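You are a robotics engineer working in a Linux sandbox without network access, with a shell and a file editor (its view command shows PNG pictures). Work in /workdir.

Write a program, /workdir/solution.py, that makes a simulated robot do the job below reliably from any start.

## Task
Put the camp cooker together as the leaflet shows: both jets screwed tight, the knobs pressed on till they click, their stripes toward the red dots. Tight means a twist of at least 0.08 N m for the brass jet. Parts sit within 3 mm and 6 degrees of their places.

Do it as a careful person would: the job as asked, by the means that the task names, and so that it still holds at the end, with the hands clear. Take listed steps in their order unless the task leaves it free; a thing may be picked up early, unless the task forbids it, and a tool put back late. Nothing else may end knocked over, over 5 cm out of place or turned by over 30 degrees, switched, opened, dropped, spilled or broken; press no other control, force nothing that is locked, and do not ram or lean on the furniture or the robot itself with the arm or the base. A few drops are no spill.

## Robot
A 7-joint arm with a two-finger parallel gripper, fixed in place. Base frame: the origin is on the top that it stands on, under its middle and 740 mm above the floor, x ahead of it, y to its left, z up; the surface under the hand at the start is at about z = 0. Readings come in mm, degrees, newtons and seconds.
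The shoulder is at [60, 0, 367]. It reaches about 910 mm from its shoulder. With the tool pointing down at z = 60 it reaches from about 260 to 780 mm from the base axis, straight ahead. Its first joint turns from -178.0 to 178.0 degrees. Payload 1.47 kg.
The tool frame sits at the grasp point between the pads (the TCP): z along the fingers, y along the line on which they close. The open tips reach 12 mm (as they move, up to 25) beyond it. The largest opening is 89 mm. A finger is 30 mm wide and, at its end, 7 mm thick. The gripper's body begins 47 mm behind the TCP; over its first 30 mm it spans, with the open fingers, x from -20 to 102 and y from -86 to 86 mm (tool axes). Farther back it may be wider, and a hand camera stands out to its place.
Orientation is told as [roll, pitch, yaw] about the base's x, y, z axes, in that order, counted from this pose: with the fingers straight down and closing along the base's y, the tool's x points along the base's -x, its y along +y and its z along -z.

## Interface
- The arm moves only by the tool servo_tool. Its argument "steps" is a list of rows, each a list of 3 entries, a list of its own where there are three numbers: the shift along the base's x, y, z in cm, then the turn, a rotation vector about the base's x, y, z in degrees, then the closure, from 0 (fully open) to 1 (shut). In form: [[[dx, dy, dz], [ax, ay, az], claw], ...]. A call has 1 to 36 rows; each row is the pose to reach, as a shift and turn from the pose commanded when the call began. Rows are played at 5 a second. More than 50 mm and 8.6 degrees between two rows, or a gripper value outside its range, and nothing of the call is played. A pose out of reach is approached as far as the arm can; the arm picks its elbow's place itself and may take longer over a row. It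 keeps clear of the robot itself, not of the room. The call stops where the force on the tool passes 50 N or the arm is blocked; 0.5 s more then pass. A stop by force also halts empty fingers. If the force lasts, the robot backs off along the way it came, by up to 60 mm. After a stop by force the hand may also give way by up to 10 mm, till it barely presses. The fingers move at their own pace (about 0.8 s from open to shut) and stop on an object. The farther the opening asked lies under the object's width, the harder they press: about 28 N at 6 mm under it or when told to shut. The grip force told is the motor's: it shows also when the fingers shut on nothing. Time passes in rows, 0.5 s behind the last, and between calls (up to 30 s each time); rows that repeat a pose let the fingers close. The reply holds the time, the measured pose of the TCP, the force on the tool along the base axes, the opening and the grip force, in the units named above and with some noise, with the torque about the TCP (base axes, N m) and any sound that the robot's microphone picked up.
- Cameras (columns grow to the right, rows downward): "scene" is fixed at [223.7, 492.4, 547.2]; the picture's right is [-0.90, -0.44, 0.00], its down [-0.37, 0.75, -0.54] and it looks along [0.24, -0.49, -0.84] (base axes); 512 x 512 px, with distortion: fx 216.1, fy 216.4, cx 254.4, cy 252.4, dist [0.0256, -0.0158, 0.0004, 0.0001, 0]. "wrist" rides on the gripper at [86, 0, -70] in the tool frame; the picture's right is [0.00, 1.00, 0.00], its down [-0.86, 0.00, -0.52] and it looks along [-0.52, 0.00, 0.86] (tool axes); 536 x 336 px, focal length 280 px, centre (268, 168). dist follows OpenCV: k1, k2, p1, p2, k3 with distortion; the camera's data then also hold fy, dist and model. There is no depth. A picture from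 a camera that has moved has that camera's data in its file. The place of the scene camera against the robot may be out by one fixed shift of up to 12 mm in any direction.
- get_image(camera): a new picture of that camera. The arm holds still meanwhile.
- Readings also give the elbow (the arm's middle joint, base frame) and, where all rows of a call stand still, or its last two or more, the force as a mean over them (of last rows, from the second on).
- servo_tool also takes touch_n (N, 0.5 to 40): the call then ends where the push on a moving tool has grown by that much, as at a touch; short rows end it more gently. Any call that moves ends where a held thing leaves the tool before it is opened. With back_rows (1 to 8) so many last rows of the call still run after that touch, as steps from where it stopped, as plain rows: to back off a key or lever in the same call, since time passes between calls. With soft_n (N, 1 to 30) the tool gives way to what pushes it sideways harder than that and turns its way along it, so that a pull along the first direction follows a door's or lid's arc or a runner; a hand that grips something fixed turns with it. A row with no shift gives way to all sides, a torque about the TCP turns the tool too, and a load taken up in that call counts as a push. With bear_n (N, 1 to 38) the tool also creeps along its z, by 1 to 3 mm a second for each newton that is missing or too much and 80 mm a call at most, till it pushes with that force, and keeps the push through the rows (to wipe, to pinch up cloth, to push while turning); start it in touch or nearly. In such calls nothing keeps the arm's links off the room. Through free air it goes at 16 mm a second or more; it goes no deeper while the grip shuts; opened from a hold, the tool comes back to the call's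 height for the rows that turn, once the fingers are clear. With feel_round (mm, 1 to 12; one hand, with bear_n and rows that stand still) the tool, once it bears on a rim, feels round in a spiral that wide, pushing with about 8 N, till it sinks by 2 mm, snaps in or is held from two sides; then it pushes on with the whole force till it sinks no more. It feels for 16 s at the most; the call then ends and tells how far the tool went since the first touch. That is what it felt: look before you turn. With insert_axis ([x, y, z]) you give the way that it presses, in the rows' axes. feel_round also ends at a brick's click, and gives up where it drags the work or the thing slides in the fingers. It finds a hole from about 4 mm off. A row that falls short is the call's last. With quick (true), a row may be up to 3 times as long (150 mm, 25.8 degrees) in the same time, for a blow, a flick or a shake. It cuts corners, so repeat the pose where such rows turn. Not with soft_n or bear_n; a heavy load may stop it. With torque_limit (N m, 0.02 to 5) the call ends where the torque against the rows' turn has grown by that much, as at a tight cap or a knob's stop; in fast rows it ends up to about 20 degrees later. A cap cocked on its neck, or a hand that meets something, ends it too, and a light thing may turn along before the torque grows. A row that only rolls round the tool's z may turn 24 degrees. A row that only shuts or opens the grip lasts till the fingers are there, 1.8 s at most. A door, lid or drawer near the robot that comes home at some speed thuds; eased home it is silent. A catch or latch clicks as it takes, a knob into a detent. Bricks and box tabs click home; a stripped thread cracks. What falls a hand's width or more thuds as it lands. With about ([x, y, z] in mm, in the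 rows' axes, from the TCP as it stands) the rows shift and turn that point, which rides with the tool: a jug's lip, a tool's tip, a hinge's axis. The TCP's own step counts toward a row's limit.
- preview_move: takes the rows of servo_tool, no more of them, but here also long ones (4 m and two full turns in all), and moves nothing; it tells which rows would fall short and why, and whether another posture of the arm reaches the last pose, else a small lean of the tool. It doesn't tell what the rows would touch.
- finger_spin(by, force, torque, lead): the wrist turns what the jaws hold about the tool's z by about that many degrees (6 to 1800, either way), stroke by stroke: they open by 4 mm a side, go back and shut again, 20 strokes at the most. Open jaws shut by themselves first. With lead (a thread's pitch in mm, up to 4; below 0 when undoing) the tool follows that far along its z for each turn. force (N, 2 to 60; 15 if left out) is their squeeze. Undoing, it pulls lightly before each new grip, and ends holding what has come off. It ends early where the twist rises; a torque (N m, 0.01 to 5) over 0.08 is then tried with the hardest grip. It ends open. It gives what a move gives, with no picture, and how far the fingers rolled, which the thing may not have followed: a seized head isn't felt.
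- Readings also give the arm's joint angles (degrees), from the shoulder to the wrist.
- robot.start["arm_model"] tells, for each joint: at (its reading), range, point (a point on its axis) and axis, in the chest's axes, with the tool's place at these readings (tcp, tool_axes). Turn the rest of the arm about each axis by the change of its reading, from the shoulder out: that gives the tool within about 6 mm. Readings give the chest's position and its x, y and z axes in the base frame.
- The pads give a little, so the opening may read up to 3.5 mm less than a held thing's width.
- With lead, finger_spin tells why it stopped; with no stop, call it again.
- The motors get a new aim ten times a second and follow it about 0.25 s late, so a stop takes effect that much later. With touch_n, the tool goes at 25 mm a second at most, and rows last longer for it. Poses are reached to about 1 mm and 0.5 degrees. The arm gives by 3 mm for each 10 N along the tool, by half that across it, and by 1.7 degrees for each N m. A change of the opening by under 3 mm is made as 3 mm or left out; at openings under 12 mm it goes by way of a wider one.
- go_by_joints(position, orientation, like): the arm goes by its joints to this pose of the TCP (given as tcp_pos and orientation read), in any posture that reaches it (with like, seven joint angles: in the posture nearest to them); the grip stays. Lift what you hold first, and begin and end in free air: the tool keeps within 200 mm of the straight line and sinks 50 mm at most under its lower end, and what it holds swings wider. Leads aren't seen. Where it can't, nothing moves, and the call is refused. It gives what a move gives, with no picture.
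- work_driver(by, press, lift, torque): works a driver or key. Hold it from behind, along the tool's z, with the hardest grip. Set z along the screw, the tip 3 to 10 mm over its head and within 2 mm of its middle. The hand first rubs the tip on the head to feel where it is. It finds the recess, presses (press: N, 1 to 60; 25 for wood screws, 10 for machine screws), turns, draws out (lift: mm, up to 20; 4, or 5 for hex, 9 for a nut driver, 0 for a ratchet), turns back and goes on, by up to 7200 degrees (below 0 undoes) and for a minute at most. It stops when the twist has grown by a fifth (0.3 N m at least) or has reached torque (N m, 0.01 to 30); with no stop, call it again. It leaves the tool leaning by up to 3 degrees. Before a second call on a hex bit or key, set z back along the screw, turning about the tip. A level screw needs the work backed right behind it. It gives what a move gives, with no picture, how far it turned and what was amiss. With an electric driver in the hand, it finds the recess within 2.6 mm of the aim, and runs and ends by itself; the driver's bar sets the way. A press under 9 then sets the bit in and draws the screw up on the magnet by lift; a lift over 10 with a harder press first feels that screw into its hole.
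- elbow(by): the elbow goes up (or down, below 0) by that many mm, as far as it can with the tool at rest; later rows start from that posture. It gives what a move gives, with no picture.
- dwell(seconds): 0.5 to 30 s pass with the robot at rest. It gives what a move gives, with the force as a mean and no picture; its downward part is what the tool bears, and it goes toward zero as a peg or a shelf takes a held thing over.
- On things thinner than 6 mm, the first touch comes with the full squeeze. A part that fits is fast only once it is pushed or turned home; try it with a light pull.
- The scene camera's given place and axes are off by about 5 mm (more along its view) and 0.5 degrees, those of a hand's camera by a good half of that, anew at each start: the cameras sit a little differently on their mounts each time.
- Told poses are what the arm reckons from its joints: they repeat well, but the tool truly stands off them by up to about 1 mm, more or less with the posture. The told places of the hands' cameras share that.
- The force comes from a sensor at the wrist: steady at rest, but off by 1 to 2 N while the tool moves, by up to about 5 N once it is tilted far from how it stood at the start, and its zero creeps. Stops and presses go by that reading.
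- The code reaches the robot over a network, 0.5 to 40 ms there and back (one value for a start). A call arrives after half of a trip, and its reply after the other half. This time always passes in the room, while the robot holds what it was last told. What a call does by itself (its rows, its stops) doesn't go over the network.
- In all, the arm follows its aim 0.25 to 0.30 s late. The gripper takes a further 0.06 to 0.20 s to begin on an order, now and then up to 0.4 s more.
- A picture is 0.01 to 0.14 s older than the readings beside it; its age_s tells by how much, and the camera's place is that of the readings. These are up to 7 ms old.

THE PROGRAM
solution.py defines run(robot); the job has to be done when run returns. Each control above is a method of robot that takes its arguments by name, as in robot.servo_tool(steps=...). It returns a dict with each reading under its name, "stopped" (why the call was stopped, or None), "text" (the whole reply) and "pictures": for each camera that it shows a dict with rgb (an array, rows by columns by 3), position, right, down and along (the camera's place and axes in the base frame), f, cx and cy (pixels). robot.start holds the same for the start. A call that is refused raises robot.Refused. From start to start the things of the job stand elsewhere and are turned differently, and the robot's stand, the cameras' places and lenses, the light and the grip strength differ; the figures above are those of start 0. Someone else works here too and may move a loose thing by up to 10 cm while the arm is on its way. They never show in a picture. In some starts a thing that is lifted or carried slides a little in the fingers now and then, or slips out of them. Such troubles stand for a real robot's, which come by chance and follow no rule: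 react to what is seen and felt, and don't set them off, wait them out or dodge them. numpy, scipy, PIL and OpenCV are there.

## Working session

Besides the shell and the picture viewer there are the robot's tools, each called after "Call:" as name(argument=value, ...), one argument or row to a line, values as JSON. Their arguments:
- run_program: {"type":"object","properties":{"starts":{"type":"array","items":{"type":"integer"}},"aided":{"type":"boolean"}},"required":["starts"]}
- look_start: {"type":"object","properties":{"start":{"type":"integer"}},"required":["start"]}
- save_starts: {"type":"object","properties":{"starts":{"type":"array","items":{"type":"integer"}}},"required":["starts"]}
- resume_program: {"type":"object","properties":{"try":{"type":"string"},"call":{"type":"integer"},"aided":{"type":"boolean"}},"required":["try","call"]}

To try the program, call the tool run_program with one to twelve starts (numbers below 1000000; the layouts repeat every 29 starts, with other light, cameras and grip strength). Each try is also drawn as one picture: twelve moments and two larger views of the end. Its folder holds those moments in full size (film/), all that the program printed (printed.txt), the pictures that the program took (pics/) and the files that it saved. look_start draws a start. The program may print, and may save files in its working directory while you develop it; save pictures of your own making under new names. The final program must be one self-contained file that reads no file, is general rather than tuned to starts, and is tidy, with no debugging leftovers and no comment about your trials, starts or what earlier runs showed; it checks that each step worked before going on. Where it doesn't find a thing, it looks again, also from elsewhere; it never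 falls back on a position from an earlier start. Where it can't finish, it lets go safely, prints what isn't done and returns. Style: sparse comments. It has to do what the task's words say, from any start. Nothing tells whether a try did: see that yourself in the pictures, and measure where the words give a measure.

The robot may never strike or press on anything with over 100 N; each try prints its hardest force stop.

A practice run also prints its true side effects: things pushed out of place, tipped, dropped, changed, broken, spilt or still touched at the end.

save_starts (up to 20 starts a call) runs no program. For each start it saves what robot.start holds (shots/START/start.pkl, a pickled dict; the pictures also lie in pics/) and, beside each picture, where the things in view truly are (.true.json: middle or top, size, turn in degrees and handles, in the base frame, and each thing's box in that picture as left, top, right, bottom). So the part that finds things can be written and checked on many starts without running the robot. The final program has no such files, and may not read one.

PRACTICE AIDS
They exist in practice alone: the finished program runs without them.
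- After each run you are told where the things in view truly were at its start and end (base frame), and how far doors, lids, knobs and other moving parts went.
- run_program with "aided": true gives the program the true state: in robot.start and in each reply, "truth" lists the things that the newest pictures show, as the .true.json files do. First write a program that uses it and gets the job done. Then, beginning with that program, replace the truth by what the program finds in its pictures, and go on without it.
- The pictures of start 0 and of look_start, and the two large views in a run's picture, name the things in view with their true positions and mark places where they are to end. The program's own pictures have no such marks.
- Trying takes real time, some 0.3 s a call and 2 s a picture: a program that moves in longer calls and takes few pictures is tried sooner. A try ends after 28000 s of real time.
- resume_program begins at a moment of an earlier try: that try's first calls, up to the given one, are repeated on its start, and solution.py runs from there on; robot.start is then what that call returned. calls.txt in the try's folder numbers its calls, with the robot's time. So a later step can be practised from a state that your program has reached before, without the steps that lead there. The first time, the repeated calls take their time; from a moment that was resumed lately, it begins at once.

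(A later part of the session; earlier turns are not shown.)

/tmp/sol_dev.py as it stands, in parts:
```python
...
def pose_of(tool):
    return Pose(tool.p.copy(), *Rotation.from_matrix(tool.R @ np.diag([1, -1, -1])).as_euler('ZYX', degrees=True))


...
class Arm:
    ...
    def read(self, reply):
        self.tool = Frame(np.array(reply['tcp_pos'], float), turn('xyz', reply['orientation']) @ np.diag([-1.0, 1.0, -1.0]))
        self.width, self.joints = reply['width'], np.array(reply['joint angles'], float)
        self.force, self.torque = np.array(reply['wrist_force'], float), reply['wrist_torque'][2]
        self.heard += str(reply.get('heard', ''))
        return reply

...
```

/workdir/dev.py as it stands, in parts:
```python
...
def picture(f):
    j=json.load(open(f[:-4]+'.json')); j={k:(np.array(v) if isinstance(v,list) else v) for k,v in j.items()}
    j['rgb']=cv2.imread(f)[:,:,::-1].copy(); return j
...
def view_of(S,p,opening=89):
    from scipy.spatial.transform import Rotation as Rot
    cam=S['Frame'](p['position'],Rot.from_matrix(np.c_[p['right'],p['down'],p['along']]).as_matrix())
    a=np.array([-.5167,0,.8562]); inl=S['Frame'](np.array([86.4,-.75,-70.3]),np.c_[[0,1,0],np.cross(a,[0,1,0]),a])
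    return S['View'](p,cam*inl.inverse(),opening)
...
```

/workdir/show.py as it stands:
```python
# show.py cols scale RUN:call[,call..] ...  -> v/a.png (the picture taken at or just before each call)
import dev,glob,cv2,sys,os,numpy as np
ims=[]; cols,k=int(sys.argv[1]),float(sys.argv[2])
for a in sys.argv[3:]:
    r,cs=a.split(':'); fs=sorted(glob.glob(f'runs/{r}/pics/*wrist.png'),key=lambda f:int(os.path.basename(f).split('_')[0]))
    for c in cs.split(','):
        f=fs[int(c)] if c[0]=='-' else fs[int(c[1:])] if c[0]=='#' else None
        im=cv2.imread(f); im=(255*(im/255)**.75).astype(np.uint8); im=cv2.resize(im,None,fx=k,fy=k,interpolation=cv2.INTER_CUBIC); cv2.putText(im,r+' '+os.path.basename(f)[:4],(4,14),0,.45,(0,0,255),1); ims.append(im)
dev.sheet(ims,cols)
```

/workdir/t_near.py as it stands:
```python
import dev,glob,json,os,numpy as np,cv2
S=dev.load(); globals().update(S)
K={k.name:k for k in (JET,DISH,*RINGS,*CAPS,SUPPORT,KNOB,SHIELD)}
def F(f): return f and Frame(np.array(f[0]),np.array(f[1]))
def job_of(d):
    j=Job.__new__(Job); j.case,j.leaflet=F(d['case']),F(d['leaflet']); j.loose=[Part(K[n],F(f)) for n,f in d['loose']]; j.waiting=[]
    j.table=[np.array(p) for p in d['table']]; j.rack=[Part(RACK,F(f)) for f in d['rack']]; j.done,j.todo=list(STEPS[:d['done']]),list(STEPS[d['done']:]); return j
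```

Call:
run_program(
  starts=[191,192,193,194,195,196,197,198,199,200],
)

```text
start 191: the program ran to its end; ended at 1125 s after 565 calls; force stops 0; side effects: none; picture: runs/132_start191/film.png
truly, at the start (base frame, mm): cooker case middle [370.0, 92.0, 39.0], turned -83.0 degrees; drip dish middle [-16.0, 459.0, 7.0], turned 116.0 degrees; large burner ring middle [280.0, -230.0, 17.0], turned 5.0 degrees; large burner cap middle [147.0, -298.0, 8.0], turned -85.0 degrees; pan support middle [159.0, 262.0, 31.0], turned 73.0 degrees; drip dish middle [410.0, -167.0, 7.0], turned -88.0 degrees; small burner ring middle [537.0, -189.0, 17.0], turned 83.0 degrees; small burner cap middle [180.0, -201.0, 8.0], turned -43.0 degrees; pan support middle [450.0, -290.0, 31.0], turned -90.0 degrees; wind shield middle [384.0, 436.0, 49.0], turned -110.0 degrees; wind shield middle [423.0, 421.0, 49.0], turned -110.0 degrees; wind shield middle [462.0, 407.0, 49.0], turned -110.0 degrees; wind shield middle [502.0, 392.0, 49.0], turned -110.0 degrees; brass jet middle [163.0, -133.0, 7.0], turned -56.0 degrees; gas knob middle [190.0, -71.0, 13.0], turned -35.0 degrees; brass jet middle [536.0, -303.0, 7.0], turned 17.0 degrees
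truly, at the end (base frame, mm): cooker case middle [369.0, 91.0, 39.0], turned -83.0 degrees; drip dish middle [391.0, 20.0, 62.0], turned 24.0 degrees; large burner ring middle [370.0, 179.0, 74.0], turned 81.0 degrees; large burner cap middle [369.0, 179.0, 93.0], turned 12.0 degrees; pan support middle [369.0, 179.0, 86.0], turned 7.0 degrees; drip dish middle [370.0, 179.0, 62.0], turned -39.0 degrees; small burner ring middle [390.0, 21.0, 74.0], turned -179.0 degrees; small burner cap middle [390.0, 20.0, 93.0], turned 24.0 degrees; pan support middle [390.0, 20.0, 86.0], turned -83.0 degrees; wind shield middle [355.0, 260.0, 98.0], turned -173.0 degrees; wind shield middle [473.0, 34.0, 98.0], turned 97.0 degrees; wind shield middle [397.0, -59.0, 98.0], turned -173.0 degrees; wind shield middle [451.0, 186.0, 98.0], turned -83.0 degrees; gas knob middle [297.0, 8.0, 70.0], turned -82.0 degrees; gas knob middle [277.0, 167.0, 70.0], turned -83.0 degrees; cooker leaflet middle [617.0, 91.0, 133.0], turned -92.0 degrees

start 192: the program ran to its end; ended at 1516 s after 763 calls; force stops 0; side effects: none; picture: runs/132_start192/film.png
truly, at the start (base frame, mm): cooker case middle [363.0, 155.0, 39.0], turned -89.0 degrees; drip dish middle [74.0, 474.0, 7.0], turned -146.0 degrees; large burner ring middle [170.0, -142.0, 17.0], turned 61.0 degrees; large burner cap middle [245.0, -230.0, 8.0], turned -75.0 degrees; pan support middle [113.0, 333.0, 31.0], turned 107.0 degrees; drip dish middle [385.0, -91.0, 7.0], turned -89.0 degrees; small burner ring middle [468.0, -315.0, 17.0], turned 18.0 degrees; small burner cap middle [356.0, -301.0, 8.0], turned 62.0 degrees; pan support middle [559.0, -194.0, 31.0], turned 88.0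 degrees; wind shield middle [397.0, 444.0, 49.0], turned -70.0 degrees; wind shield middle [436.0, 458.0, 49.0], turned -70.0 degrees; wind shield middle [476.0, 473.0, 49.0], turned -70.0 degrees; wind shield middle [515.0, 487.0, 49.0], turned -70.0 degrees; gas knob middle [293.0, -108.0, 13.0], turned 141.0 degrees; gas knob middle [519.0, -108.0, 13.0], turned -77.0 degrees
truly, at the end (base frame, mm): cooker case middle [363.0, 154.0, 39.0], turned -89.0 degrees; drip dish middle [376.0, 81.0, 62.0], turned 136.0 degrees; large burner ring middle [373.0, 242.0, 74.0], turned 15.0 degrees; large burner cap middle [373.0, 242.0, 93.0], turned 17.0 degrees; pan support middle [376.0, 81.0, 86.0], turned 1.0 degrees; drip dish middle [373.0, 241.0, 62.0], turned -49.0 degrees; small burner ring middle [376.0, 82.0, 74.0], turned 70.0 degrees; small burner cap middle [377.0, 82.0, 93.0], turned 124.0 degrees; pan support middle [373.0, 241.0, 86.0], turned 91.0 degrees; wind shield middle [458.0, 88.0, 98.0], turned -88.0 degrees; wind shield middle [374.0, 1.0, 98.0], turned -179.0 degrees; wind shield middle [454.0, 239.0, 98.0], turned -89.0 degrees; wind shield middle [367.0, 321.0, 98.0], turned -179.0 degrees; gas knob middle [282.0, 79.0, 70.0], turned -89.0 degrees; gas knob middle [279.0, 239.0, 70.0], turned -88.0 degrees; cooker leaflet middle [644.0, 149.0, 133.0], turned -96.0 degrees
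Trying again: something is in the way of the drip dish
Trying again: stopped in row 6: the held thing left the tool; the commanded pose is now the measured one

start 193: the program ran to its end; ended at 1088 s after 531 calls; force stops 0; side effects: none; picture: runs/132_start193/film.png
truly, at the start (base frame, mm): cooker case middle [287.0, 73.0, 39.0], turned -93.0 degrees; drip dish middle [130.0, 483.0, 7.0], turned -146.0 degrees; large burner ring middle [411.0, -468.0, 17.0], turned -173.0 degrees; large burner cap middle [193.0, -394.0, 8.0], turned 100.0 degrees; pan support middle [187.0, 347.0, 31.0], turned 174.0 degrees; drip dish middle [422.0, -206.0, 7.0], turned -81.0 degrees; small burner ring middle [475.0, -74.0, 17.0], turned 114.0 degrees; small burner cap middle [325.0, -256.0, 8.0], turned -88.0 degrees; pan support middle [557.0, -304.0, 31.0], turned -146.0 degrees; wind shield middle [377.0, 384.0, 49.0], turned -79.0 degrees; wind shield middle [419.0, 392.0, 49.0], turned -79.0 degrees; wind shield middle [460.0, 399.0, 49.0], turned -79.0 degrees; wind shield middle [501.0, 407.0, 49.0], turned -79.0 degrees; gas knob middle [313.0, -381.0, 13.0], turned -86.0 degrees; brass jet middle [143.0, -195.0, 7.0], turned -36.0 degrees; gas knob middle [515.0, -178.0, 13.0], turned 71.0 degrees
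truly, at the end (base frame, mm): cooker case middle [286.0, 73.0, 39.0], turned -93.0 degrees; drip dish middle [304.0, 159.0, 62.0], turned 141.0 degrees; large burner ring middle [303.0, 159.0, 74.0], turned -87.0 degrees; large burner cap middle [303.0, 160.0, 93.0], turned -153.0 degrees; pan support middle [303.0, 160.0, 86.0], turned 87.0 degrees; drip dish middle [294.0, 0.0, 62.0], turned -54.0 degrees; small burner ring middle [293.0, 0.0, 74.0], turned 121.0 degrees; small burner cap middle [294.0, 0.0, 93.0], turned -51.0 degrees; pan support middle [294.0, 0.0, 86.0], turned -93.0 degrees; wind shield middle [304.0, 239.0, 98.0], turned 177.0 degrees; wind shield middle [378.0, -1.0, 98.0], turned -93.0 degrees; wind shield middle [286.0, -80.0, 98.0], turned 177.0 degrees; wind shield middle [384.0, 150.0, 98.0], turned -93.0 degrees; gas knob middle [209.0, 165.0, 70.0], turned -93.0 degrees; gas knob middle [200.0, 5.0, 70.0], turned -93.0 degrees; cooker leaflet middle [658.0, -12.0, 133.0], turned -88.0 degrees

start 194: the program ran to its end; ended at 1554 s after 766 calls; force stops 0; side effects: none; picture: runs/132_start194/film.png
truly, at the start (base frame, mm): cooker case middle [308.0, 155.0, 39.0], turned -86.0 degrees; drip dish middle [101.0, 658.0, 7.0], turned 102.0 degrees; large burner ring middle [304.0, -303.0, 17.0], turned 5.0 degrees; large burner cap middle [100.0, -232.0, 8.0], turned 135.0 degrees; pan support middle [85.0, 319.0, 31.0], turned 106.0 degrees; drip dish middle [416.0, -128.0, 7.0], turned -88.0 degrees; small burner ring middle [317.0, -85.0, 17.0], turned 17.0 degrees; small burner cap middle [239.0, -110.0, 8.0], turned -94.0 degrees; pan support middle [535.0, -245.0, 31.0], turned 84.0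 degrees; wind shield middle [287.0, 444.0, 49.0], turned -73.0 degrees; wind shield middle [327.0, 456.0, 49.0], turned -73.0 degrees; wind shield middle [367.0, 468.0, 49.0], turned -73.0 degrees; wind shield middle [407.0, 481.0, 49.0], turned -73.0 degrees; brass jet middle [311.0, -214.0, 7.0], turned -23.0 degrees; gas knob middle [473.0, 57.0, 13.0], turned -70.0 degrees; brass jet middle [407.0, -56.0, 7.0], turned 16.0 degrees
truly, at the end (base frame, mm): cooker case middle [308.0, 155.0, 39.0], turned -86.0 degrees; drip dish middle [101.0, 658.0, 7.0], turned 102.0 degrees; large burner cap middle [100.0, -232.0, 8.0], turned 135.0 degrees; pan support middle [85.0, 319.0, 31.0], turned 106.0 degrees; small burner cap middle [239.0, -110.0, 8.0], turned -94.0 degrees; pan support middle [535.0, -245.0, 31.0], turned 84.0 degrees; wind shield middle [287.0, 444.0, 49.0], turned -73.0 degrees; wind shield middle [327.0, 456.0, 49.0], turned -73.0 degrees; wind shield middle [367.0, 468.0, 49.0], turned -73.0 degrees; wind shield middle [407.0, 481.0, 49.0], turned -73.0 degrees; brass jet middle [414.0, 252.0, 8.0], turned 103.0 degrees; brass jet middle [314.0, 242.0, 76.0], turned 131.0 degrees; cooker leaflet middle [634.0, 112.0, 133.0], turned -84.0 degrees; shield rack middle [346.0, 462.0, 13.0], turned -73.0 degrees
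Trying again: stopped in row 10: the held thing left the tool; the commanded pose is now the measured one
Trying again: the brass jet was not gripped
Trying again: the brass jet was not gripped
Trying again: stopped in row 21: the held thing left the tool; the commanded pose is now the measured one
Trying again: there is no room to reach the brass jet
Trying again: there is no room to reach the brass jet
Trying again: the brass jet was not gripped
Trying again: there is no room to reach the brass jet
Trying again: there is no room to reach the brass jet
Trying again: there is no room to reach the brass jet
Trying again: there is no room to reach the brass jet
Trying again: there is no room to reach the brass jet
Trying again: the brass jet is not where it was
Trying again: the brass jet is not where it was
Trying again: the brass jet is not where it was
Not done: brass jet, drip dish, drip dish, large burner ring, small burner ring, large burner cap, small burner cap, pan support, pan support, gas knob, gas knob, wind shield, wind shield, wind shield, wind shield (there is no room to reach the brass jet)

start 195: the program ran to its end; ended at 1114 s after 571 calls; force stops 0; side effects: none; picture: runs/132_start195/film.png
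truly, at the start (base frame, mm): cooker case middle [277.0, 11.0, 39.0], turned -82.0 degrees; drip dish middle [155.0, 438.0, 7.0], turned -163.0 degrees; large burner ring middle [511.0, -293.0, 17.0], turned -131.0 degrees; large burner cap middle [108.0, -525.0, 8.0], turned -120.0 degrees; pan support middle [180.0, 285.0, 31.0], turned 6.0 degrees; drip dish middle [405.0, -268.0, 7.0], turned -91.0 degrees; small burner ring middle [235.0, -317.0, 17.0], turned -100.0 degrees; small burner cap middle [143.0, -256.0, 8.0], turned -67.0 degrees; pan support middle [316.0, -451.0, 31.0], turned -115.0 degrees; wind shield middle [292.0, 324.0, 49.0], turned -91.0 degrees; wind shield middle [334.0, 324.0, 49.0], turned -91.0 degrees; wind shield middle [376.0, 323.0, 49.0], turned -91.0 degrees; wind shield middle [418.0, 323.0, 49.0], turned -91.0 degrees; gas knob middle [106.0, -393.0, 13.0], turned -99.0 degrees; gas knob middle [336.0, -351.0, 13.0], turned -50.0 degrees; cooker leaflet middle [568.0, 11.0, 133.0], turned -92.0 degrees
truly, at the end (base frame, mm): cooker case middle [276.0, 11.0, 39.0], turned -82.0 degrees; drip dish middle [276.0, 98.0, 62.0], turned 144.0 degrees; large burner ring middle [276.0, 98.0, 74.0], turned -74.0 degrees; large burner cap middle [276.0, 99.0, 93.0], turned -12.0 degrees; pan support middle [277.0, 98.0, 86.0], turned -82.0 degrees; drip dish middle [298.0, -60.0, 62.0], turned -64.0 degrees; small burner ring middle [298.0, -60.0, 74.0], turned -52.0 degrees; small burner cap middle [297.0, -60.0, 93.0], turned -9.0 degrees; pan support middle [297.0, -60.0, 86.0], turned -82.0 degrees; wind shield middle [378.0, -45.0, 98.0], turned 98.0 degrees; wind shield middle [304.0, -138.0, 98.0], turned -172.0 degrees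; wind shield middle [358.0, 106.0, 98.0], turned -82.0 degrees; wind shield middle [261.0, 177.0, 98.0], turned -172.0 degrees; gas knob middle [183.0, 86.0, 70.0], turned -83.0 degrees; gas knob middle [205.0, -73.0, 70.0], turned -82.0 degrees; shield rack middle [354.0, 323.0, 13.0], turned -91.0 degrees

start 196: the program ran to its end; ended at 1086 s after 570 calls; force stops 0; side effects: none; picture: runs/132_start196/film.png
truly, at the start (base frame, mm): cooker case middle [303.0, 101.0, 39.0], turned -91.0 degrees; drip dish middle [34.0, 481.0, 7.0], turned 95.0 degrees; large burner ring middle [211.0, -236.0, 17.0], turned 104.0 degrees; large burner cap middle [61.0, -356.0, 8.0], turned -17.0 degrees; pan support middle [104.0, 295.0, 31.0], turned -66.0 degrees; drip dish middle [352.0, -154.0, 7.0], turned -105.0 degrees; small burner ring middle [324.0, -262.0, 17.0], turned 158.0 degrees; small burner cap middle [239.0, -153.0, 8.0], turned -156.0 degrees; pan support middle [518.0, -384.0, 31.0], turned 107.0 degrees; wind shield middle [309.0, 459.0, 49.0], turned -99.0 degrees; wind shield middle [350.0, 452.0, 49.0], turned -99.0 degrees; wind shield middle [391.0, 445.0, 49.0], turned -99.0 degrees; wind shield middle [433.0, 439.0, 49.0], turned -99.0 degrees; brass jet middle [105.0, -422.0, 7.0], turned 65.0 degrees; gas knob middle [453.0, -147.0, 13.0], turned -143.0 degrees; gas knob middle [74.0, -215.0, 13.0], turned 4.0 degrees
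truly, at the end (base frame, mm): cooker case middle [302.0, 102.0, 39.0], turned -91.0 degrees; drip dish middle [315.0, 189.0, 62.0], turned 13.0 degrees; large burner ring middle [314.0, 188.0, 74.0], turned -157.0 degrees; large burner cap middle [314.0, 188.0, 93.0], turned 113.0 degrees; pan support middle [315.0, 188.0, 86.0], turned 179.0 degrees; drip dish middle [313.0, 28.0, 62.0], turned -69.0 degrees; small burner ring middle [312.0, 28.0, 74.0], turned -153.0 degrees; small burner cap middle [311.0, 28.0, 93.0], turned -108.0 degrees; pan support middle [313.0, 29.0, 86.0], turned 179.0 degrees; wind shield middle [396.0, 31.0, 98.0], turned -91.0 degrees; wind shield middle [308.0, -52.0, 98.0], turned 179.0 degrees; wind shield middle [313.0, 268.0, 98.0], turned 179.0 degrees; wind shield middle [397.0, 183.0, 98.0], turned -90.0 degrees; gas knob middle [221.0, 190.0, 70.0], turned -91.0 degrees; gas knob middle [219.0, 30.0, 70.0], turned -91.0 degrees; shield rack middle [372.0, 449.0, 13.0], turned -99.0 degrees

start 197: the program ran to its end; ended at 1154 s after 583 calls; force stops 0; side effects: none; picture: runs/132_start197/film.png
truly, at the start (base frame, mm): cooker case middle [317.0, 93.0, 39.0], turned -89.0 degrees; drip dish middle [152.0, 572.0, 7.0], turned -15.0 degrees; large burner ring middle [383.0, -308.0, 17.0], turned 139.0 degrees; large burner cap middle [184.0, -275.0, 8.0], turned 80.0 degrees; pan support middle [116.0, 354.0, 31.0], turned 163.0 degrees; drip dish middle [502.0, -185.0, 7.0], turned 151.0 degrees; small burner ring middle [374.0, -132.0, 17.0], turned 1.0 degrees; small burner cap middle [264.0, -403.0, 8.0], turned 89.0 degrees; pan support middle [546.0, -346.0, 31.0], turned -12.0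 degrees; wind shield middle [250.0, 424.0, 49.0], turned -124.0 degrees; wind shield middle [285.0, 401.0, 49.0], turned -124.0 degrees; wind shield middle [320.0, 377.0, 49.0], turned -124.0 degrees; wind shield middle [355.0, 354.0, 49.0], turned -124.0 degrees; brass jet middle [21.0, -204.0, 7.0], turned -170.0 degrees; gas knob middle [291.0, -205.0, 13.0], turned 35.0 degrees; gas knob middle [518.0, -39.0, 13.0], turned -13.0 degrees
truly, at the end (base frame, mm): cooker case middle [316.0, 93.0, 39.0], turned -89.0 degrees; drip dish middle [329.0, 20.0, 62.0], turned -103.0 degrees; large burner ring middle [327.0, 180.0, 74.0], turned -150.0 degrees; large burner cap middle [326.0, 181.0, 93.0], turned -178.0 degrees; pan support middle [327.0, 180.0, 86.0], turned 91.0 degrees; drip dish middle [326.0, 180.0, 62.0], turned -168.0 degrees; small burner ring middle [330.0, 19.0, 74.0], turned 52.0 degrees; small burner cap middle [330.0, 20.0, 93.0], turned 150.0 degrees; pan support middle [329.0, 20.0, 86.0], turned 1.0 degrees; wind shield middle [321.0, 260.0, 98.0], turned -179.0 degrees; wind shield middle [327.0, -61.0, 98.0], turned -179.0 degrees; wind shield middle [411.0, 25.0, 98.0], turned -89.0 degrees; wind shield middle [408.0, 178.0, 98.0], turned -89.0 degrees; gas knob middle [233.0, 178.0, 70.0], turned -89.0 degrees; gas knob middle [236.0, 18.0, 70.0], turned -89.0 degrees; cooker leaflet middle [553.0, 225.0, 133.0], turned -89.0 degrees

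start 198: the program ran to its end; ended at 1248 s after 656 calls; force stops 0; side effects: none; picture: runs/132_start198/film.png
truly, at the start (base frame, mm): cooker case middle [175.0, 301.0, 39.0], turned -43.0 degrees; drip dish middle [-253.0, 417.0, 7.0], turned -132.0 degrees; large burner ring middle [597.0, 333.0, 17.0], turned -40.0 degrees; large burner cap middle [429.0, -17.0, 8.0], turned 39.0 degrees; pan support middle [-122.0, 473.0, 31.0], turned 18.0 degrees; drip dish middle [403.0, 155.0, 7.0], turned 27.0 degrees; small burner ring middle [574.0, 21.0, 17.0], turned -39.0 degrees; small burner cap middle [431.0, -155.0, 8.0], turned 76.0 degrees; pan support middle [514.0, 274.0, 31.0], turned 27.0 degrees; wind shield middle [-7.0, 577.0, 49.0], turned -19.0 degrees; wind shield middle [7.0, 617.0, 49.0], turned -19.0 degrees; wind shield middle [21.0, 656.0, 49.0], turned -19.0 degrees; wind shield middle [34.0, 696.0, 49.0], turned -19.0 degrees; gas knob middle [356.0, 60.0, 13.0], turned -91.0 degrees; brass jet middle [266.0, 19.0, 7.0], turned 137.0 degrees; gas knob middle [597.0, 201.0, 13.0], turned -18.0 degrees
truly, at the end (base frame, mm): cooker case middle [175.0, 300.0, 39.0], turned -43.0 degrees; drip dish middle [237.0, 258.0, 62.0], turned 148.0 degrees; large burner ring middle [119.0, 369.0, 74.0], turned 0.0 degrees; large burner cap middle [119.0, 369.0, 93.0], turned 120.0 degrees; pan support middle [120.0, 369.0, 86.0], turned -43.0 degrees; drip dish middle [120.0, 369.0, 62.0], turned 67.0 degrees; small burner ring middle [236.0, 259.0, 74.0], turned 11.0 degrees; small burner cap middle [237.0, 259.0, 93.0], turned 156.0 degrees; pan support middle [236.0, 259.0, 86.0], turned 137.0 degrees;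 wind shield middle [289.0, 322.0, 98.0], turned -43.0 degrees; wind shield middle [293.0, 201.0, 98.0], turned -133.0 degrees; wind shield middle [178.0, 425.0, 98.0], turned -43.0 degrees; wind shield middle [58.0, 422.0, 98.0], turned -133.0 degrees; gas knob middle [55.0, 300.0, 70.0], turned -43.0 degrees; gas knob middle [172.0, 191.0, 70.0], turned -43.0 degrees; cooker leaflet middle [349.0, 519.0, 133.0], turned -49.0 degrees
Trying again: the gas knob is not where it was

start 199: the program ran to its end; ended at 1186 s after 588 calls; force stops 0; side effects: none; picture: runs/132_start199/film.png
truly, at the start (base frame, mm): cooker case middle [297.0, 61.0, 39.0], turned -84.0 degrees; drip dish middle [200.0, 557.0, 7.0], turned -117.0 degrees; large burner ring middle [375.0, -387.0, 17.0], turned 83.0 degrees; large burner cap middle [74.0, -204.0, 8.0], turned -159.0 degrees; pan support middle [195.0, 373.0, 31.0], turned -34.0 degrees; drip dish middle [552.0, -217.0, 7.0], turned -13.0 degrees; small burner ring middle [367.0, -176.0, 17.0], turned -118.0 degrees; small burner cap middle [209.0, -290.0, 8.0], turned 19.0 degrees; pan support middle [547.0, -354.0, 31.0], turned 171.0 degrees; wind shield middle [383.0, 417.0, 49.0], turned -65.0 degrees; wind shield middle [421.0, 436.0, 49.0], turned -65.0 degrees; wind shield middle [459.0, 454.0, 49.0], turned -65.0 degrees; wind shield middle [497.0, 472.0, 49.0], turned -65.0 degrees; brass jet middle [460.0, -41.0, 7.0], turned 132.0 degrees; gas knob middle [220.0, -174.0, 13.0], turned 7.0 degrees; brass jet middle [428.0, -169.0, 7.0], turned 152.0 degrees
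truly, at the end (base frame, mm): cooker case middle [296.0, 60.0, 39.0], turned -84.0 degrees; drip dish middle [299.0, 147.0, 62.0], turned -169.0 degrees; large burner ring middle [298.0, 147.0, 74.0], turned 169.0 degrees; large burner cap middle [298.0, 148.0, 93.0], turned -33.0 degrees; pan support middle [299.0, 147.0, 86.0], turned -84.0 degrees; drip dish middle [316.0, -11.0, 62.0], turned 18.0 degrees; small burner ring middle [315.0, -11.0, 74.0], turned -93.0 degrees; small burner cap middle [315.0, -11.0, 93.0], turned 75.0 degrees; pan support middle [315.0, -11.0, 86.0], turned -174.0 degrees; wind shield middle [380.0, 152.0, 98.0], turned -84.0 degrees; wind shield middle [320.0, -89.0, 98.0], turned -174.0 degrees; wind shield middle [396.0, 1.0, 98.0], turned 96.0 degrees; wind shield middle [287.0, 227.0, 98.0], turned -174.0 degrees; gas knob middle [221.0, -21.0, 70.0], turned -84.0 degrees; gas knob middle [205.0, 138.0, 70.0], turned -84.0 degrees; cooker leaflet middle [628.0, 119.0, 133.0], turned -87.0 degrees
Trying again: stopped in row 4: the held thing left the tool; the commanded pose is now the measured one
Trying again: the wind shield has slid down to its bead

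start 200: the program ran to its end; ended at 1269 s after 625 calls; force stops 0; side effects: none; picture: runs/132_start200/film.png
truly, at the start (base frame, mm): cooker case middle [305.0, 35.0, 39.0], turned -92.0 degrees; drip dish middle [79.0, 433.0, 7.0], turned 100.0 degrees; large burner ring middle [599.0, -296.0, 17.0], turned -106.0 degrees; large burner cap middle [173.0, -252.0, 8.0], turned -113.0 degrees; pan support middle [116.0, 288.0, 31.0], turned 173.0 degrees; drip dish middle [459.0, -207.0, 7.0], turned -91.0 degrees; small burner ring middle [286.0, -322.0, 17.0], turned 61.0 degrees; small burner cap middle [200.0, -339.0, 8.0], turned -11.0 degrees; pan support middle [442.0, -398.0, 31.0], turned 2.0 degrees; wind shield middle [387.0, 388.0, 49.0], turned -107.0 degrees; wind shield middle [427.0, 375.0, 49.0], turned -107.0 degrees; wind shield middle [468.0, 363.0, 49.0], turned -107.0 degrees; wind shield middle [508.0, 350.0, 49.0], turned -107.0 degrees; brass jet middle [260.0, -184.0, 7.0], turned -126.0 degrees; gas knob middle [205.0, -423.0, 13.0], turned -52.0 degrees; brass jet middle [436.0, -304.0, 7.0], turned -56.0 degrees
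truly, at the end (base frame, mm): cooker case middle [304.0, 35.0, 39.0], turned -92.0 degrees; drip dish middle [319.0, 121.0, 62.0], turned 29.0 degrees; large burner ring middle [319.0, 121.0, 74.0], turned -78.0 degrees; large burner cap middle [320.0, 121.0, 93.0], turned -16.0 degrees; pan support middle [320.0, 121.0, 86.0], turned 88.0 degrees; drip dish middle [315.0, -39.0, 62.0], turned -72.0 degrees; small burner ring middle [314.0, -39.0, 74.0], turned -72.0 degrees; small burner cap middle [314.0, -39.0, 93.0], turned 47.0 degrees; pan support middle [314.0, -39.0, 86.0], turned 88.0 degrees; wind shield middle [318.0, 201.0, 98.0], turned 178.0 degrees; wind shield middle [401.0, 115.0, 98.0], turned -92.0 degrees; wind shield middle [308.0, -118.0, 98.0], turned 178.0 degrees; wind shield middle [396.0, -37.0, 98.0], turned 88.0 degrees; gas knob middle [220.0, -36.0, 70.0], turned -91.0 degrees; gas knob middle [225.0, 124.0, 70.0], turned -92.0 degrees; cooker leaflet middle [633.0, 7.0, 133.0], turned -94.0 degrees
Trying again: stopped in row 10: the held thing left the tool; the commanded pose is now the measured one
Trying again: stopped in row 6: the held thing left the tool; the commanded pose is now the measured one
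```

```bash
cd /workdir; ./py <<'E'
exec(open('t_near.py').read())
r='132_start194'
fs=sorted(glob.glob(f'runs/{r}/pics/*wrist.png'),key=lambda f:int(os.path.basename(f).split('_')[0]))
calls=[0]+[int(l.split()[0]) for l in open(f'runs/{r}/calls.txt') if 'get_image' in l]
print(len(fs),'; '.join('#%d c%d %s'%(k,calls[k],pose_of(dev.view_of(S,dev.picture(f)).tool).p.round().astype(int)) for k,f in list(enumerate(fs))[15:75]))
E
cat src/g_stray.py; sed -n 1,47p src/g_room.py
```

```text
208 #15 c59 [ 310 -212   92]; #16 c64 [ 311 -213   28]; #17 c73 [505  45 180]; #18 c76 [458  55 200]; #19 c78 [522  63 231]; #20 c80 [501  76 180]; #21 c82 [406 -55  93]; #22 c87 [407 -55  27]; #23 c95 [314 243 124]; #24 c137 [479  43  94]; #25 c148 [481  57 180]; #26 c153 [436  38 200]; #27 c155 [500  44 201]; #28 c157 [483  28 180]; #29 c162 [478  43  94]; #30 c173 [480  57 180]; #31 c178 [436  38 200]; #32 c180 [500  45 201]; #33 c182 [483  27 180]; #34 c187 [479  43  94]; #35 c192 [479  43  29]; #36 c198 [437 297 180]; #37 c200 [409 258 200]; #38 c202 [461 296 140]; #39 c206 [455 273 180]; #40 c208 [423 239 180]; #41 c213 [377 224 200]; #42 c215 [430 262 140]; #43 c217 [406 263 180]; #44 c221 [173 456 370]; #45 c224 [430 290 370]; #46 c227 [530   0 370]; #47 c230 [ 431 -289  370]; #48 c233 [ 174 -456  370]; #49 c236 [ 194 -367  330]; #50 c239 [ 380 -224  330]; #51 c242 [450   1 330]; #52 c245 [379 224 330]; #53 c248 [193 366 330]; #54 c253 [430 238 180]; #55 c256 [384 225 200]; #56 c258 [437 261 140]; #57 c260 [414 263 180]; #58 c264 [406 265 180]; #59 c269 [377 226 200]; #60 c271 [430 263 140]; #61 c275 [423 240 180]; #62 c279 [174 456 370]; #63 c282 [430 289 370]; #64 c285 [531   0 370]; #65 c288 [ 431 -289  370]; #66 c291 [ 174 -455  370]; #67 c294 [ 194 -366  330]; #68 c297 [ 380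 -224  330]; #69 c300 [450   0 330]; #70 c303 [379 223 330]; #71 c306 [194 367 330]; #72 c311 [430 238 181]; #73 c314 [384 225 200]; #74 c316 [437 261 140]


# ---------------------------------------------------------------- setting a fallen part right

# A regrip: the pose that takes a part, its width there, and the lean and twist at which to leave it.
Regrip = namedtuple('Regrip', 'cost pose width lean twist')
# Where a shield's foot goes for the shield to lean on a corner of the cooker, with half of its bead free.
LEANINGS = [upright(172 * x, 104 * y, 0, yaw) * Frame(np.array([0, 54, 7.5]), turn('x', 47))
            for x in (-1, 1) for y in (-1, 1) for yaw in (-90 * x, 90 - 90 * y)]


def awkwardness(pose, opening, blocks, lift=100):
    """Infinite where the arm can't take the pose or the hand has no room."""
    if strain(pose) > 20 or abs(twist(pose)) > 150 or polar(wrist_point(pose))[0] < 126 + 1.7 * abs(pose.roll):
        return np.inf
    wrist = wrist_point(pose) + grid(50, 50, [-55])
    room = min(reaching_gap(blocks, pose, hand_points(opening), lift), gap(blocks, wrist), wrist[0, 2] - 15)
    return strain(pose) + (twist(pose) / 90) ** 2 + max(0, 10 - room) ** 2 / 5 if room > 0.5 else np.inf


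def lowest(pose, points):
    return tool_at(pose).place(points)[:, 2].min()


def plan_regrip(part, blocks, tips_up=1.2):
    """Takes the part across its waist, so that a change of lean stands it up; failing that, by its ends, to move it clear."""
    (kind, frame), best = part, Regrip(np.inf, None, 0, 0, 0)
    body, hold, axis = BODIES[kind], (kind.spare_holds + kind.holds)[0], frame.R[:, 2]
    frame = raised(frame, -body.lowest(frame) * (body.lowest(frame) < 2.5))
    corners, floor = frame.place(body.corners), body.lowest(frame) + tips_up
    steepest, most_lift, falls_back = (-72, 5, 80) if kind in CAPS else (-50, 4, 100)
    for heading in frame.yaw + np.arange(0, 360, 90 if kind is SUPPORT else 5):
        across, ahead = axes(heading, 0)[:, 1], unit(heading)
        askew, tilt = np.degrees(np.arcsin(min(abs(axis @ across), 1))), np.degrees(np.arctan2(axis @ ahead, axis[2]))
        by_ends = abs(axis @ ahead) < 0.1 and askew > 45 and body.size < 60
        if askew > 15 and not by_ends:
            continue
        waist = frame.place(body.middle if by_ends or kind is JET else (hold.tips + 6.5) * UP) + hold.y * across
        width = np.ptp(corners @ across) if by_ends else hold.width
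        tips = [(x, 0, finger_reach(width)) for x in (-15, 15)]
        turned = wrap(heading - np.degrees(np.arctan2(axis[1], axis[0]))) if 20 < frame.tilt < 160 else 180 * (tilt < 0)
        for lean in range(-30, 36, 5):
            leave = lean if by_ends else np.clip(lean - tilt, steepest, 35)
            left = abs(tilt - lean + leave)
            for x in range(-10, 11, 5):
                pose = Pose(waist - axes(heading, lean) @ [x, 0, finger_reach(width) - 6.5], heading, lean)
                lift = max(floor - lowest(pose, tips), 0)
                pose = raised(pose, lift)
                held, leaving = tool_at(pose).local(corners), pose._replace(lean=leave)
                fall = max(lowest(leaving, held) - lowest(leaving, tips), 0)
                cost = (40 if by_ends else (askew / 4) ** 2 + left / 4 + 8 * (left > 30)) + lift ** 2 + fall / 2 + (x / 8) ** 2
                cost += (lean / 30) ** 2 + (leave / 40) ** 2 + 6 * (leave > 25) + 60 * (left > falls_back)
                if lift < most_lift and cost < best.cost:
                    cost += awkwardness(pose, width + 14, blocks)
                    if cost < best.cost:
                        best = Regrip(cost, pose, width, leave, np.clip(turned, -110, 110) * (left > 20 or by_ends))
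    return best if best.pose or tips_up > 4 else plan_regrip(part, blocks, 4.8)


def plan_rest(start, lean, turned, points, blocks, table):
    """A pose, at the lean and about the twist, in which the points of hand and load meet the table on a free spot."""
    best = np.inf, None
    for cost, spot in free_spots(table, blocks, start):
        for change in (0, 20, -20, 40, -40) if lean >= -30 else (0, 30, -30, 45, -45, 60, -60):
            pose = Pose(spot, polar(spot)[1] + turned * (lean >= -30) + change, lean)
            pose = raised(pose, -lowest(pose, points))
            total = cost / 2 + abs(change) / 10
            room = gap(blocks, tool_at(pose).place(points)) if total < best[0] else 0
            if room > 12:
                best = min(best, (total + (40 - room) / 3 + awkwardness(pose, 60, blocks), pose), key=lambda b: b[0])
    return best[1]


def plan_edge_grip(frame, case, blocks):
    """The pose that spans a flat shield from edge to edge, and its side: 1 where the bead is on its left."""
    options = []
    for side in (1, -1):
        heading = np.degrees(np.arctan2(frame.R[1, 2], frame.R[0, 2])) - 90 * side
        for along in (0, 20, -20, 40, -40):
            p = frame.place([along, 0, 42.5])
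            pose = Pose(np.array([*p[:2], (p[2] - 2) * (p[2] > 6) + finger_reach(89)]), heading, 0.0)
            options.append((awkwardness(raised(pose, 4), 97, blocks) + abs(along) / 5, pose, side))
    grips = [(pose, side) for cost, pose, side in sorted(options, key=lambda option: option[0]) if cost < np.inf]
    for pose, side in grips:
        if plan_lean(case, tool_at(pose).inverse() * frame, blocks):
            return pose, side
    return grips[0] if grips else None


def plan_lean(case, held, blocks):
    """The pose that leans a shield, held by its edges, on one of the cooker's corners."""
    options = []
    for leaning in (case * leaning for leaning in LEANINGS):
        tool = min((leaning * upright(0, 0, 0, yaw) * held.inverse() for yaw in (0, 180)), key=lambda tool: tool.R[2, 2])
        room = gap(blocks, leaning.place([(x, 0, z) for x in range(-70, 71, 10) for z in (-15, 0, 15, 30)]))
        if room > 3:
            options.append((awkwardness(pose_of(tool), 89, blocks) + abs(polar(leaning.p)[0] - 400) / 30 + 40 / room, leaning, tool))
    for cost, leaning, tool in sorted(options, key=lambda option: option[0]):
        if cost < np.inf and plan_bead_grip(raised(leaning, -leaning.p[2]), blocks):
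            return pose_of(tool)
    return None


def plan_stand(start, seat, blocks, table):
    """A plan that seats a shield from a free spot near the start."""
    for _, spot in free_spots(table, blocks, start)[:40]:
        stand = upright(*spot, polar(spot)[1])
        plan = plan_seating(Part(SHIELD, stand), seat, blocks)
        if plan.hold and gap(blocks, stand.place(SHIELD.points)) > 25:
            return plan
    raise Trouble('there is no free spot on the table')


def plan_bead_grip(frame, blocks):
    """Takes a leaning shield by its bead; the hand may stay a little steeper, clear of what the shield leans on."""
    best, bead = (np.inf, None), frame._replace(p=frame.place(82 * UP))
    for steeper in (0, 10):
        shield = nudged(frame, np.array([0, 0, 0, -steeper * np.sign(frame.R[2, 1]), 0, 0]), bead)
        for x in range(-63, 64, 9):
            for grasp in (grasp_pose(Hold(x, 0, 71, 0, 6, 0), upright(0, 0), spin, lean) for spin in (0, 180) for lean in range(-30, 31, 6)):
                pose = pose_of(shield * tool_at(grasp))
                cost = abs(x) / 8 + abs(grasp.lean) / 2 + steeper / 3
                if cost < best[0]:
                    cost += max(awkwardness(q, 18, blocks) for q in (pose, backed(pose, 25)))
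                    best = min(best, (cost, pose), key=lambda option: option[0])
    return best[1]


def plan_draw(part, blocks):
    """For a small part at the stand's plate: the pose that reaches under the plate for it, and one to draw it out to."""
    body, best = BODIES[part.kind], (np.inf, None)
    middle = upright(*part.frame.place(body.middle)[:2])
    if body.size > 60 or gap(blocks[:1], middle.p[None]) > 30:
        return None
    for lean in (24, 30, 35, 39):
        for shift in (6, 2):
            for heading in range(0, 360, 5):
                pose = grasp_pose(Hold(0, 0, 3, 0, body.size, shift), middle, heading, lean)
                way = [shifted(pose, out * unit(heading)) for out in (0, 25, 50)]
                if gap(blocks[:1], tool_at(way[-1]).place(hand_points(body.size + 14))) > 3:
                    cost = lean / 2 - shift + sum(awkwardness(q, body.size + 14, blocks, 0) for q in way)
                    best = min(best, (cost, way[::2]), key=lambda option: option[0])
    return best[1]


def ways_out(part, blocks):
    """Level shifts that bring the part into the open or toward it, the best first; a leaning shield only slides endwise."""
    shadow, ways = part.frame.place(part.kind.points) * [1, 1, 0], []
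    for angle in part.frame.yaw + np.arange(0, 360, 180 if part.kind is SHIELD and part.frame.tilt < 58 else 5):
        step = 30 * unit(angle)
        gaps = [gap(blocks, shadow + count * step) for count in range(1, 17)]
        for count in range(2, 17, 2):
            radius = polar(shadow.mean(0) + count * step)[0]
            cost = 2 * count + abs(radius - 400) / 15 - 2 * gaps[count - 1] - 4 * min(*gaps[:count], 10)
            if count == 2 or radius < 620:
                ways.append((cost, min(count, 6) * step))
    return [way for _, way in sorted(ways, key=lambda option: option[0])]


def plan_drag(part, blocks):
    """The pose that presses on a part, and the level shift that brings the part into the open."""
    kind, frame = part
    if kind is SHIELD and frame.tilt > 35:
        spots = frame.place([(x, 0, z) for x in (0, -35, 35) for z in (20, 42, 65)])
    else:
        top = frame.place(BODIES[kind].corners)[:, 2].max()
        spots = [np.array([*frame.place((84 if kind is SHIELD else kind.height / 2) * UP)[:2], top])]
    poses = [(abs(x), Pose(spot - axes(heading, lean) @ [x, 0, finger_reach(0)], heading, lean))
             for spot in spots for heading in frame.yaw + np.arange(0, 360, 90 if kind is SHIELD else 15)
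             for lean, x in ((0, 0), (0, 11), (0, -11), (12, 0), (-12, 0), (24, 0), (-24, 0), (12, 13), (-12, -13))]
    presses = [(aside + awkwardness(raised(pose, 5), 0, blocks) + pose.p[2] / 3 + abs(pose.lean) / 2, pose) for aside, pose in poses]
    for way in ways_out(part, blocks)[:20]:
        cost, pose = min(((cost + max(awkwardness(shifted(pose, 5 * UP + t * way / 3), 0, blocks) for t in (1, 2, 3)), pose)
                          for cost, pose in presses if cost < np.inf), key=lambda option: option[0], default=(np.inf, None))
        if cost < np.inf:
            return pose, way
    raise Trouble(f'there is no room to reach the {kind.name}')


# ---------------------------------------------------------------- keeping clear
# A block stands on the table and is a row of: x, y, yaw, half length, half width, corner radius, top.

STAND_BLOCKS = [(-30, 41.5, 0, 167, 171.5, 0, 100), (60, 0, 0, 0, 0, 65, 420)]
CASE_BLOCKS = ([(0, 0, 0, 172, 105, 0, DECK), (178, 48, 0, 8, 10, 0, 38)] + [(x, y, yaw, 74, 6, 0, SLOT_TOP) for x, y, yaw in SLOTS]
               + [(x, y, 0, 0, 0, radius, top) for x in SIDES
                  for y, radius, top in ((BURNER_Y, 14.5, 69), (BURNER_Y, 2.5, 77), (SPINDLE_Y, 3, 67))]
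               + [(x + dx, BURNER_Y + dy, 0, 0, 0, 7, 63) for x in SIDES for dx, dy in CORNERS])
LEAFLET_BLOCKS = [(0, (193 + y) / 2, 0, 212, (193 - y) / 2, 0, min(268, 2 * y + 30)) for y in range(0, 135, 15)]
UNDER_PLATE, DETOUR = 66.0, 6.0


def blocks_at(rows, frame):
    rows = np.array(rows, float)
    rows[:, [0, 1, 6]] = upright(*frame.p, frame.yaw).place(rows[:, [0, 1, 6]])
    rows[:, 2] += frame.yaw
    return rows


def distances(blocks, points):
    """How far each point is beside each block near by, and how far above its top."""
    middle = points[:, :2].mean(0)
    span = np.linalg.norm(points[:, :2] - middle, axis=1).max() + 40
    near = np.linalg.norm(blocks[:, :2] - middle, axis=1) < span + np.hypot(blocks[:, 3], blocks[:, 4]) + blocks[:, 5]
    x, y, yaw, length, width, radius, top = blocks[near & (blocks[:, 6] + 70 > points[:, 2].min())].T
    dx, dy, cos, sin = points[:, :1] - x, points[:, 1:2] - y, np.cos(np.radians(yaw)), np.sin(np.radians(yaw))
    u, v = np.abs(dx * cos + dy * sin) - length, np.abs(dy * cos - dx * sin) - width
    return np.hypot(np.maximum(u, 0), np.maximum(v, 0)) + np.minimum(np.maximum(u, v), 0) - radius, points[:, 2:] - top


def gap(blocks, points):
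    """The least distance of the points from the blocks; heights are better known, so they count threefold."""
    beside, above = distances(blocks, points)
    return np.maximum(beside, 3 * above).min(initial=40)


def hand_points(opening):
    """The hand's undersides, from the fingertips up to the wrist, in the tool's frame."""
    inner, tip = opening / 2, finger_reach(opening)
    faces = ((-15, 15, inner, inner + 7, tip, 5), (-15, 15, inner + 7, inner + 15, tip - 17, 8),
             (-15, 15, inner + 15, inner + 26, tip - 45, 10), (-22, 22, 0, inner + 42, -44, 15),
             (22, 103, 0, 13, -63, 7), (-40, 40, 0, 75, -75, 20), (-55, 55, 0, 75, -130, 28), (-70, 70, 0, 70, -200, 35))
    return np.array([(x, side * y, z) for x0, x1, y0, y1, z, step in faces for side in (-1, 1)
                     for x in np.linspace(x0, x1, int((x1 - x0) / step) + 2) for y in np.linspace(y0, y1, int((y1 - y0) / step) + 2)])
```

```bash
cd /workdir; python3 show.py 4 0.8 132_start194:#21,#26,#30,#34,#38,#42,#46,#50,#54,#58,-3,-2
```

```text
(no output)
```

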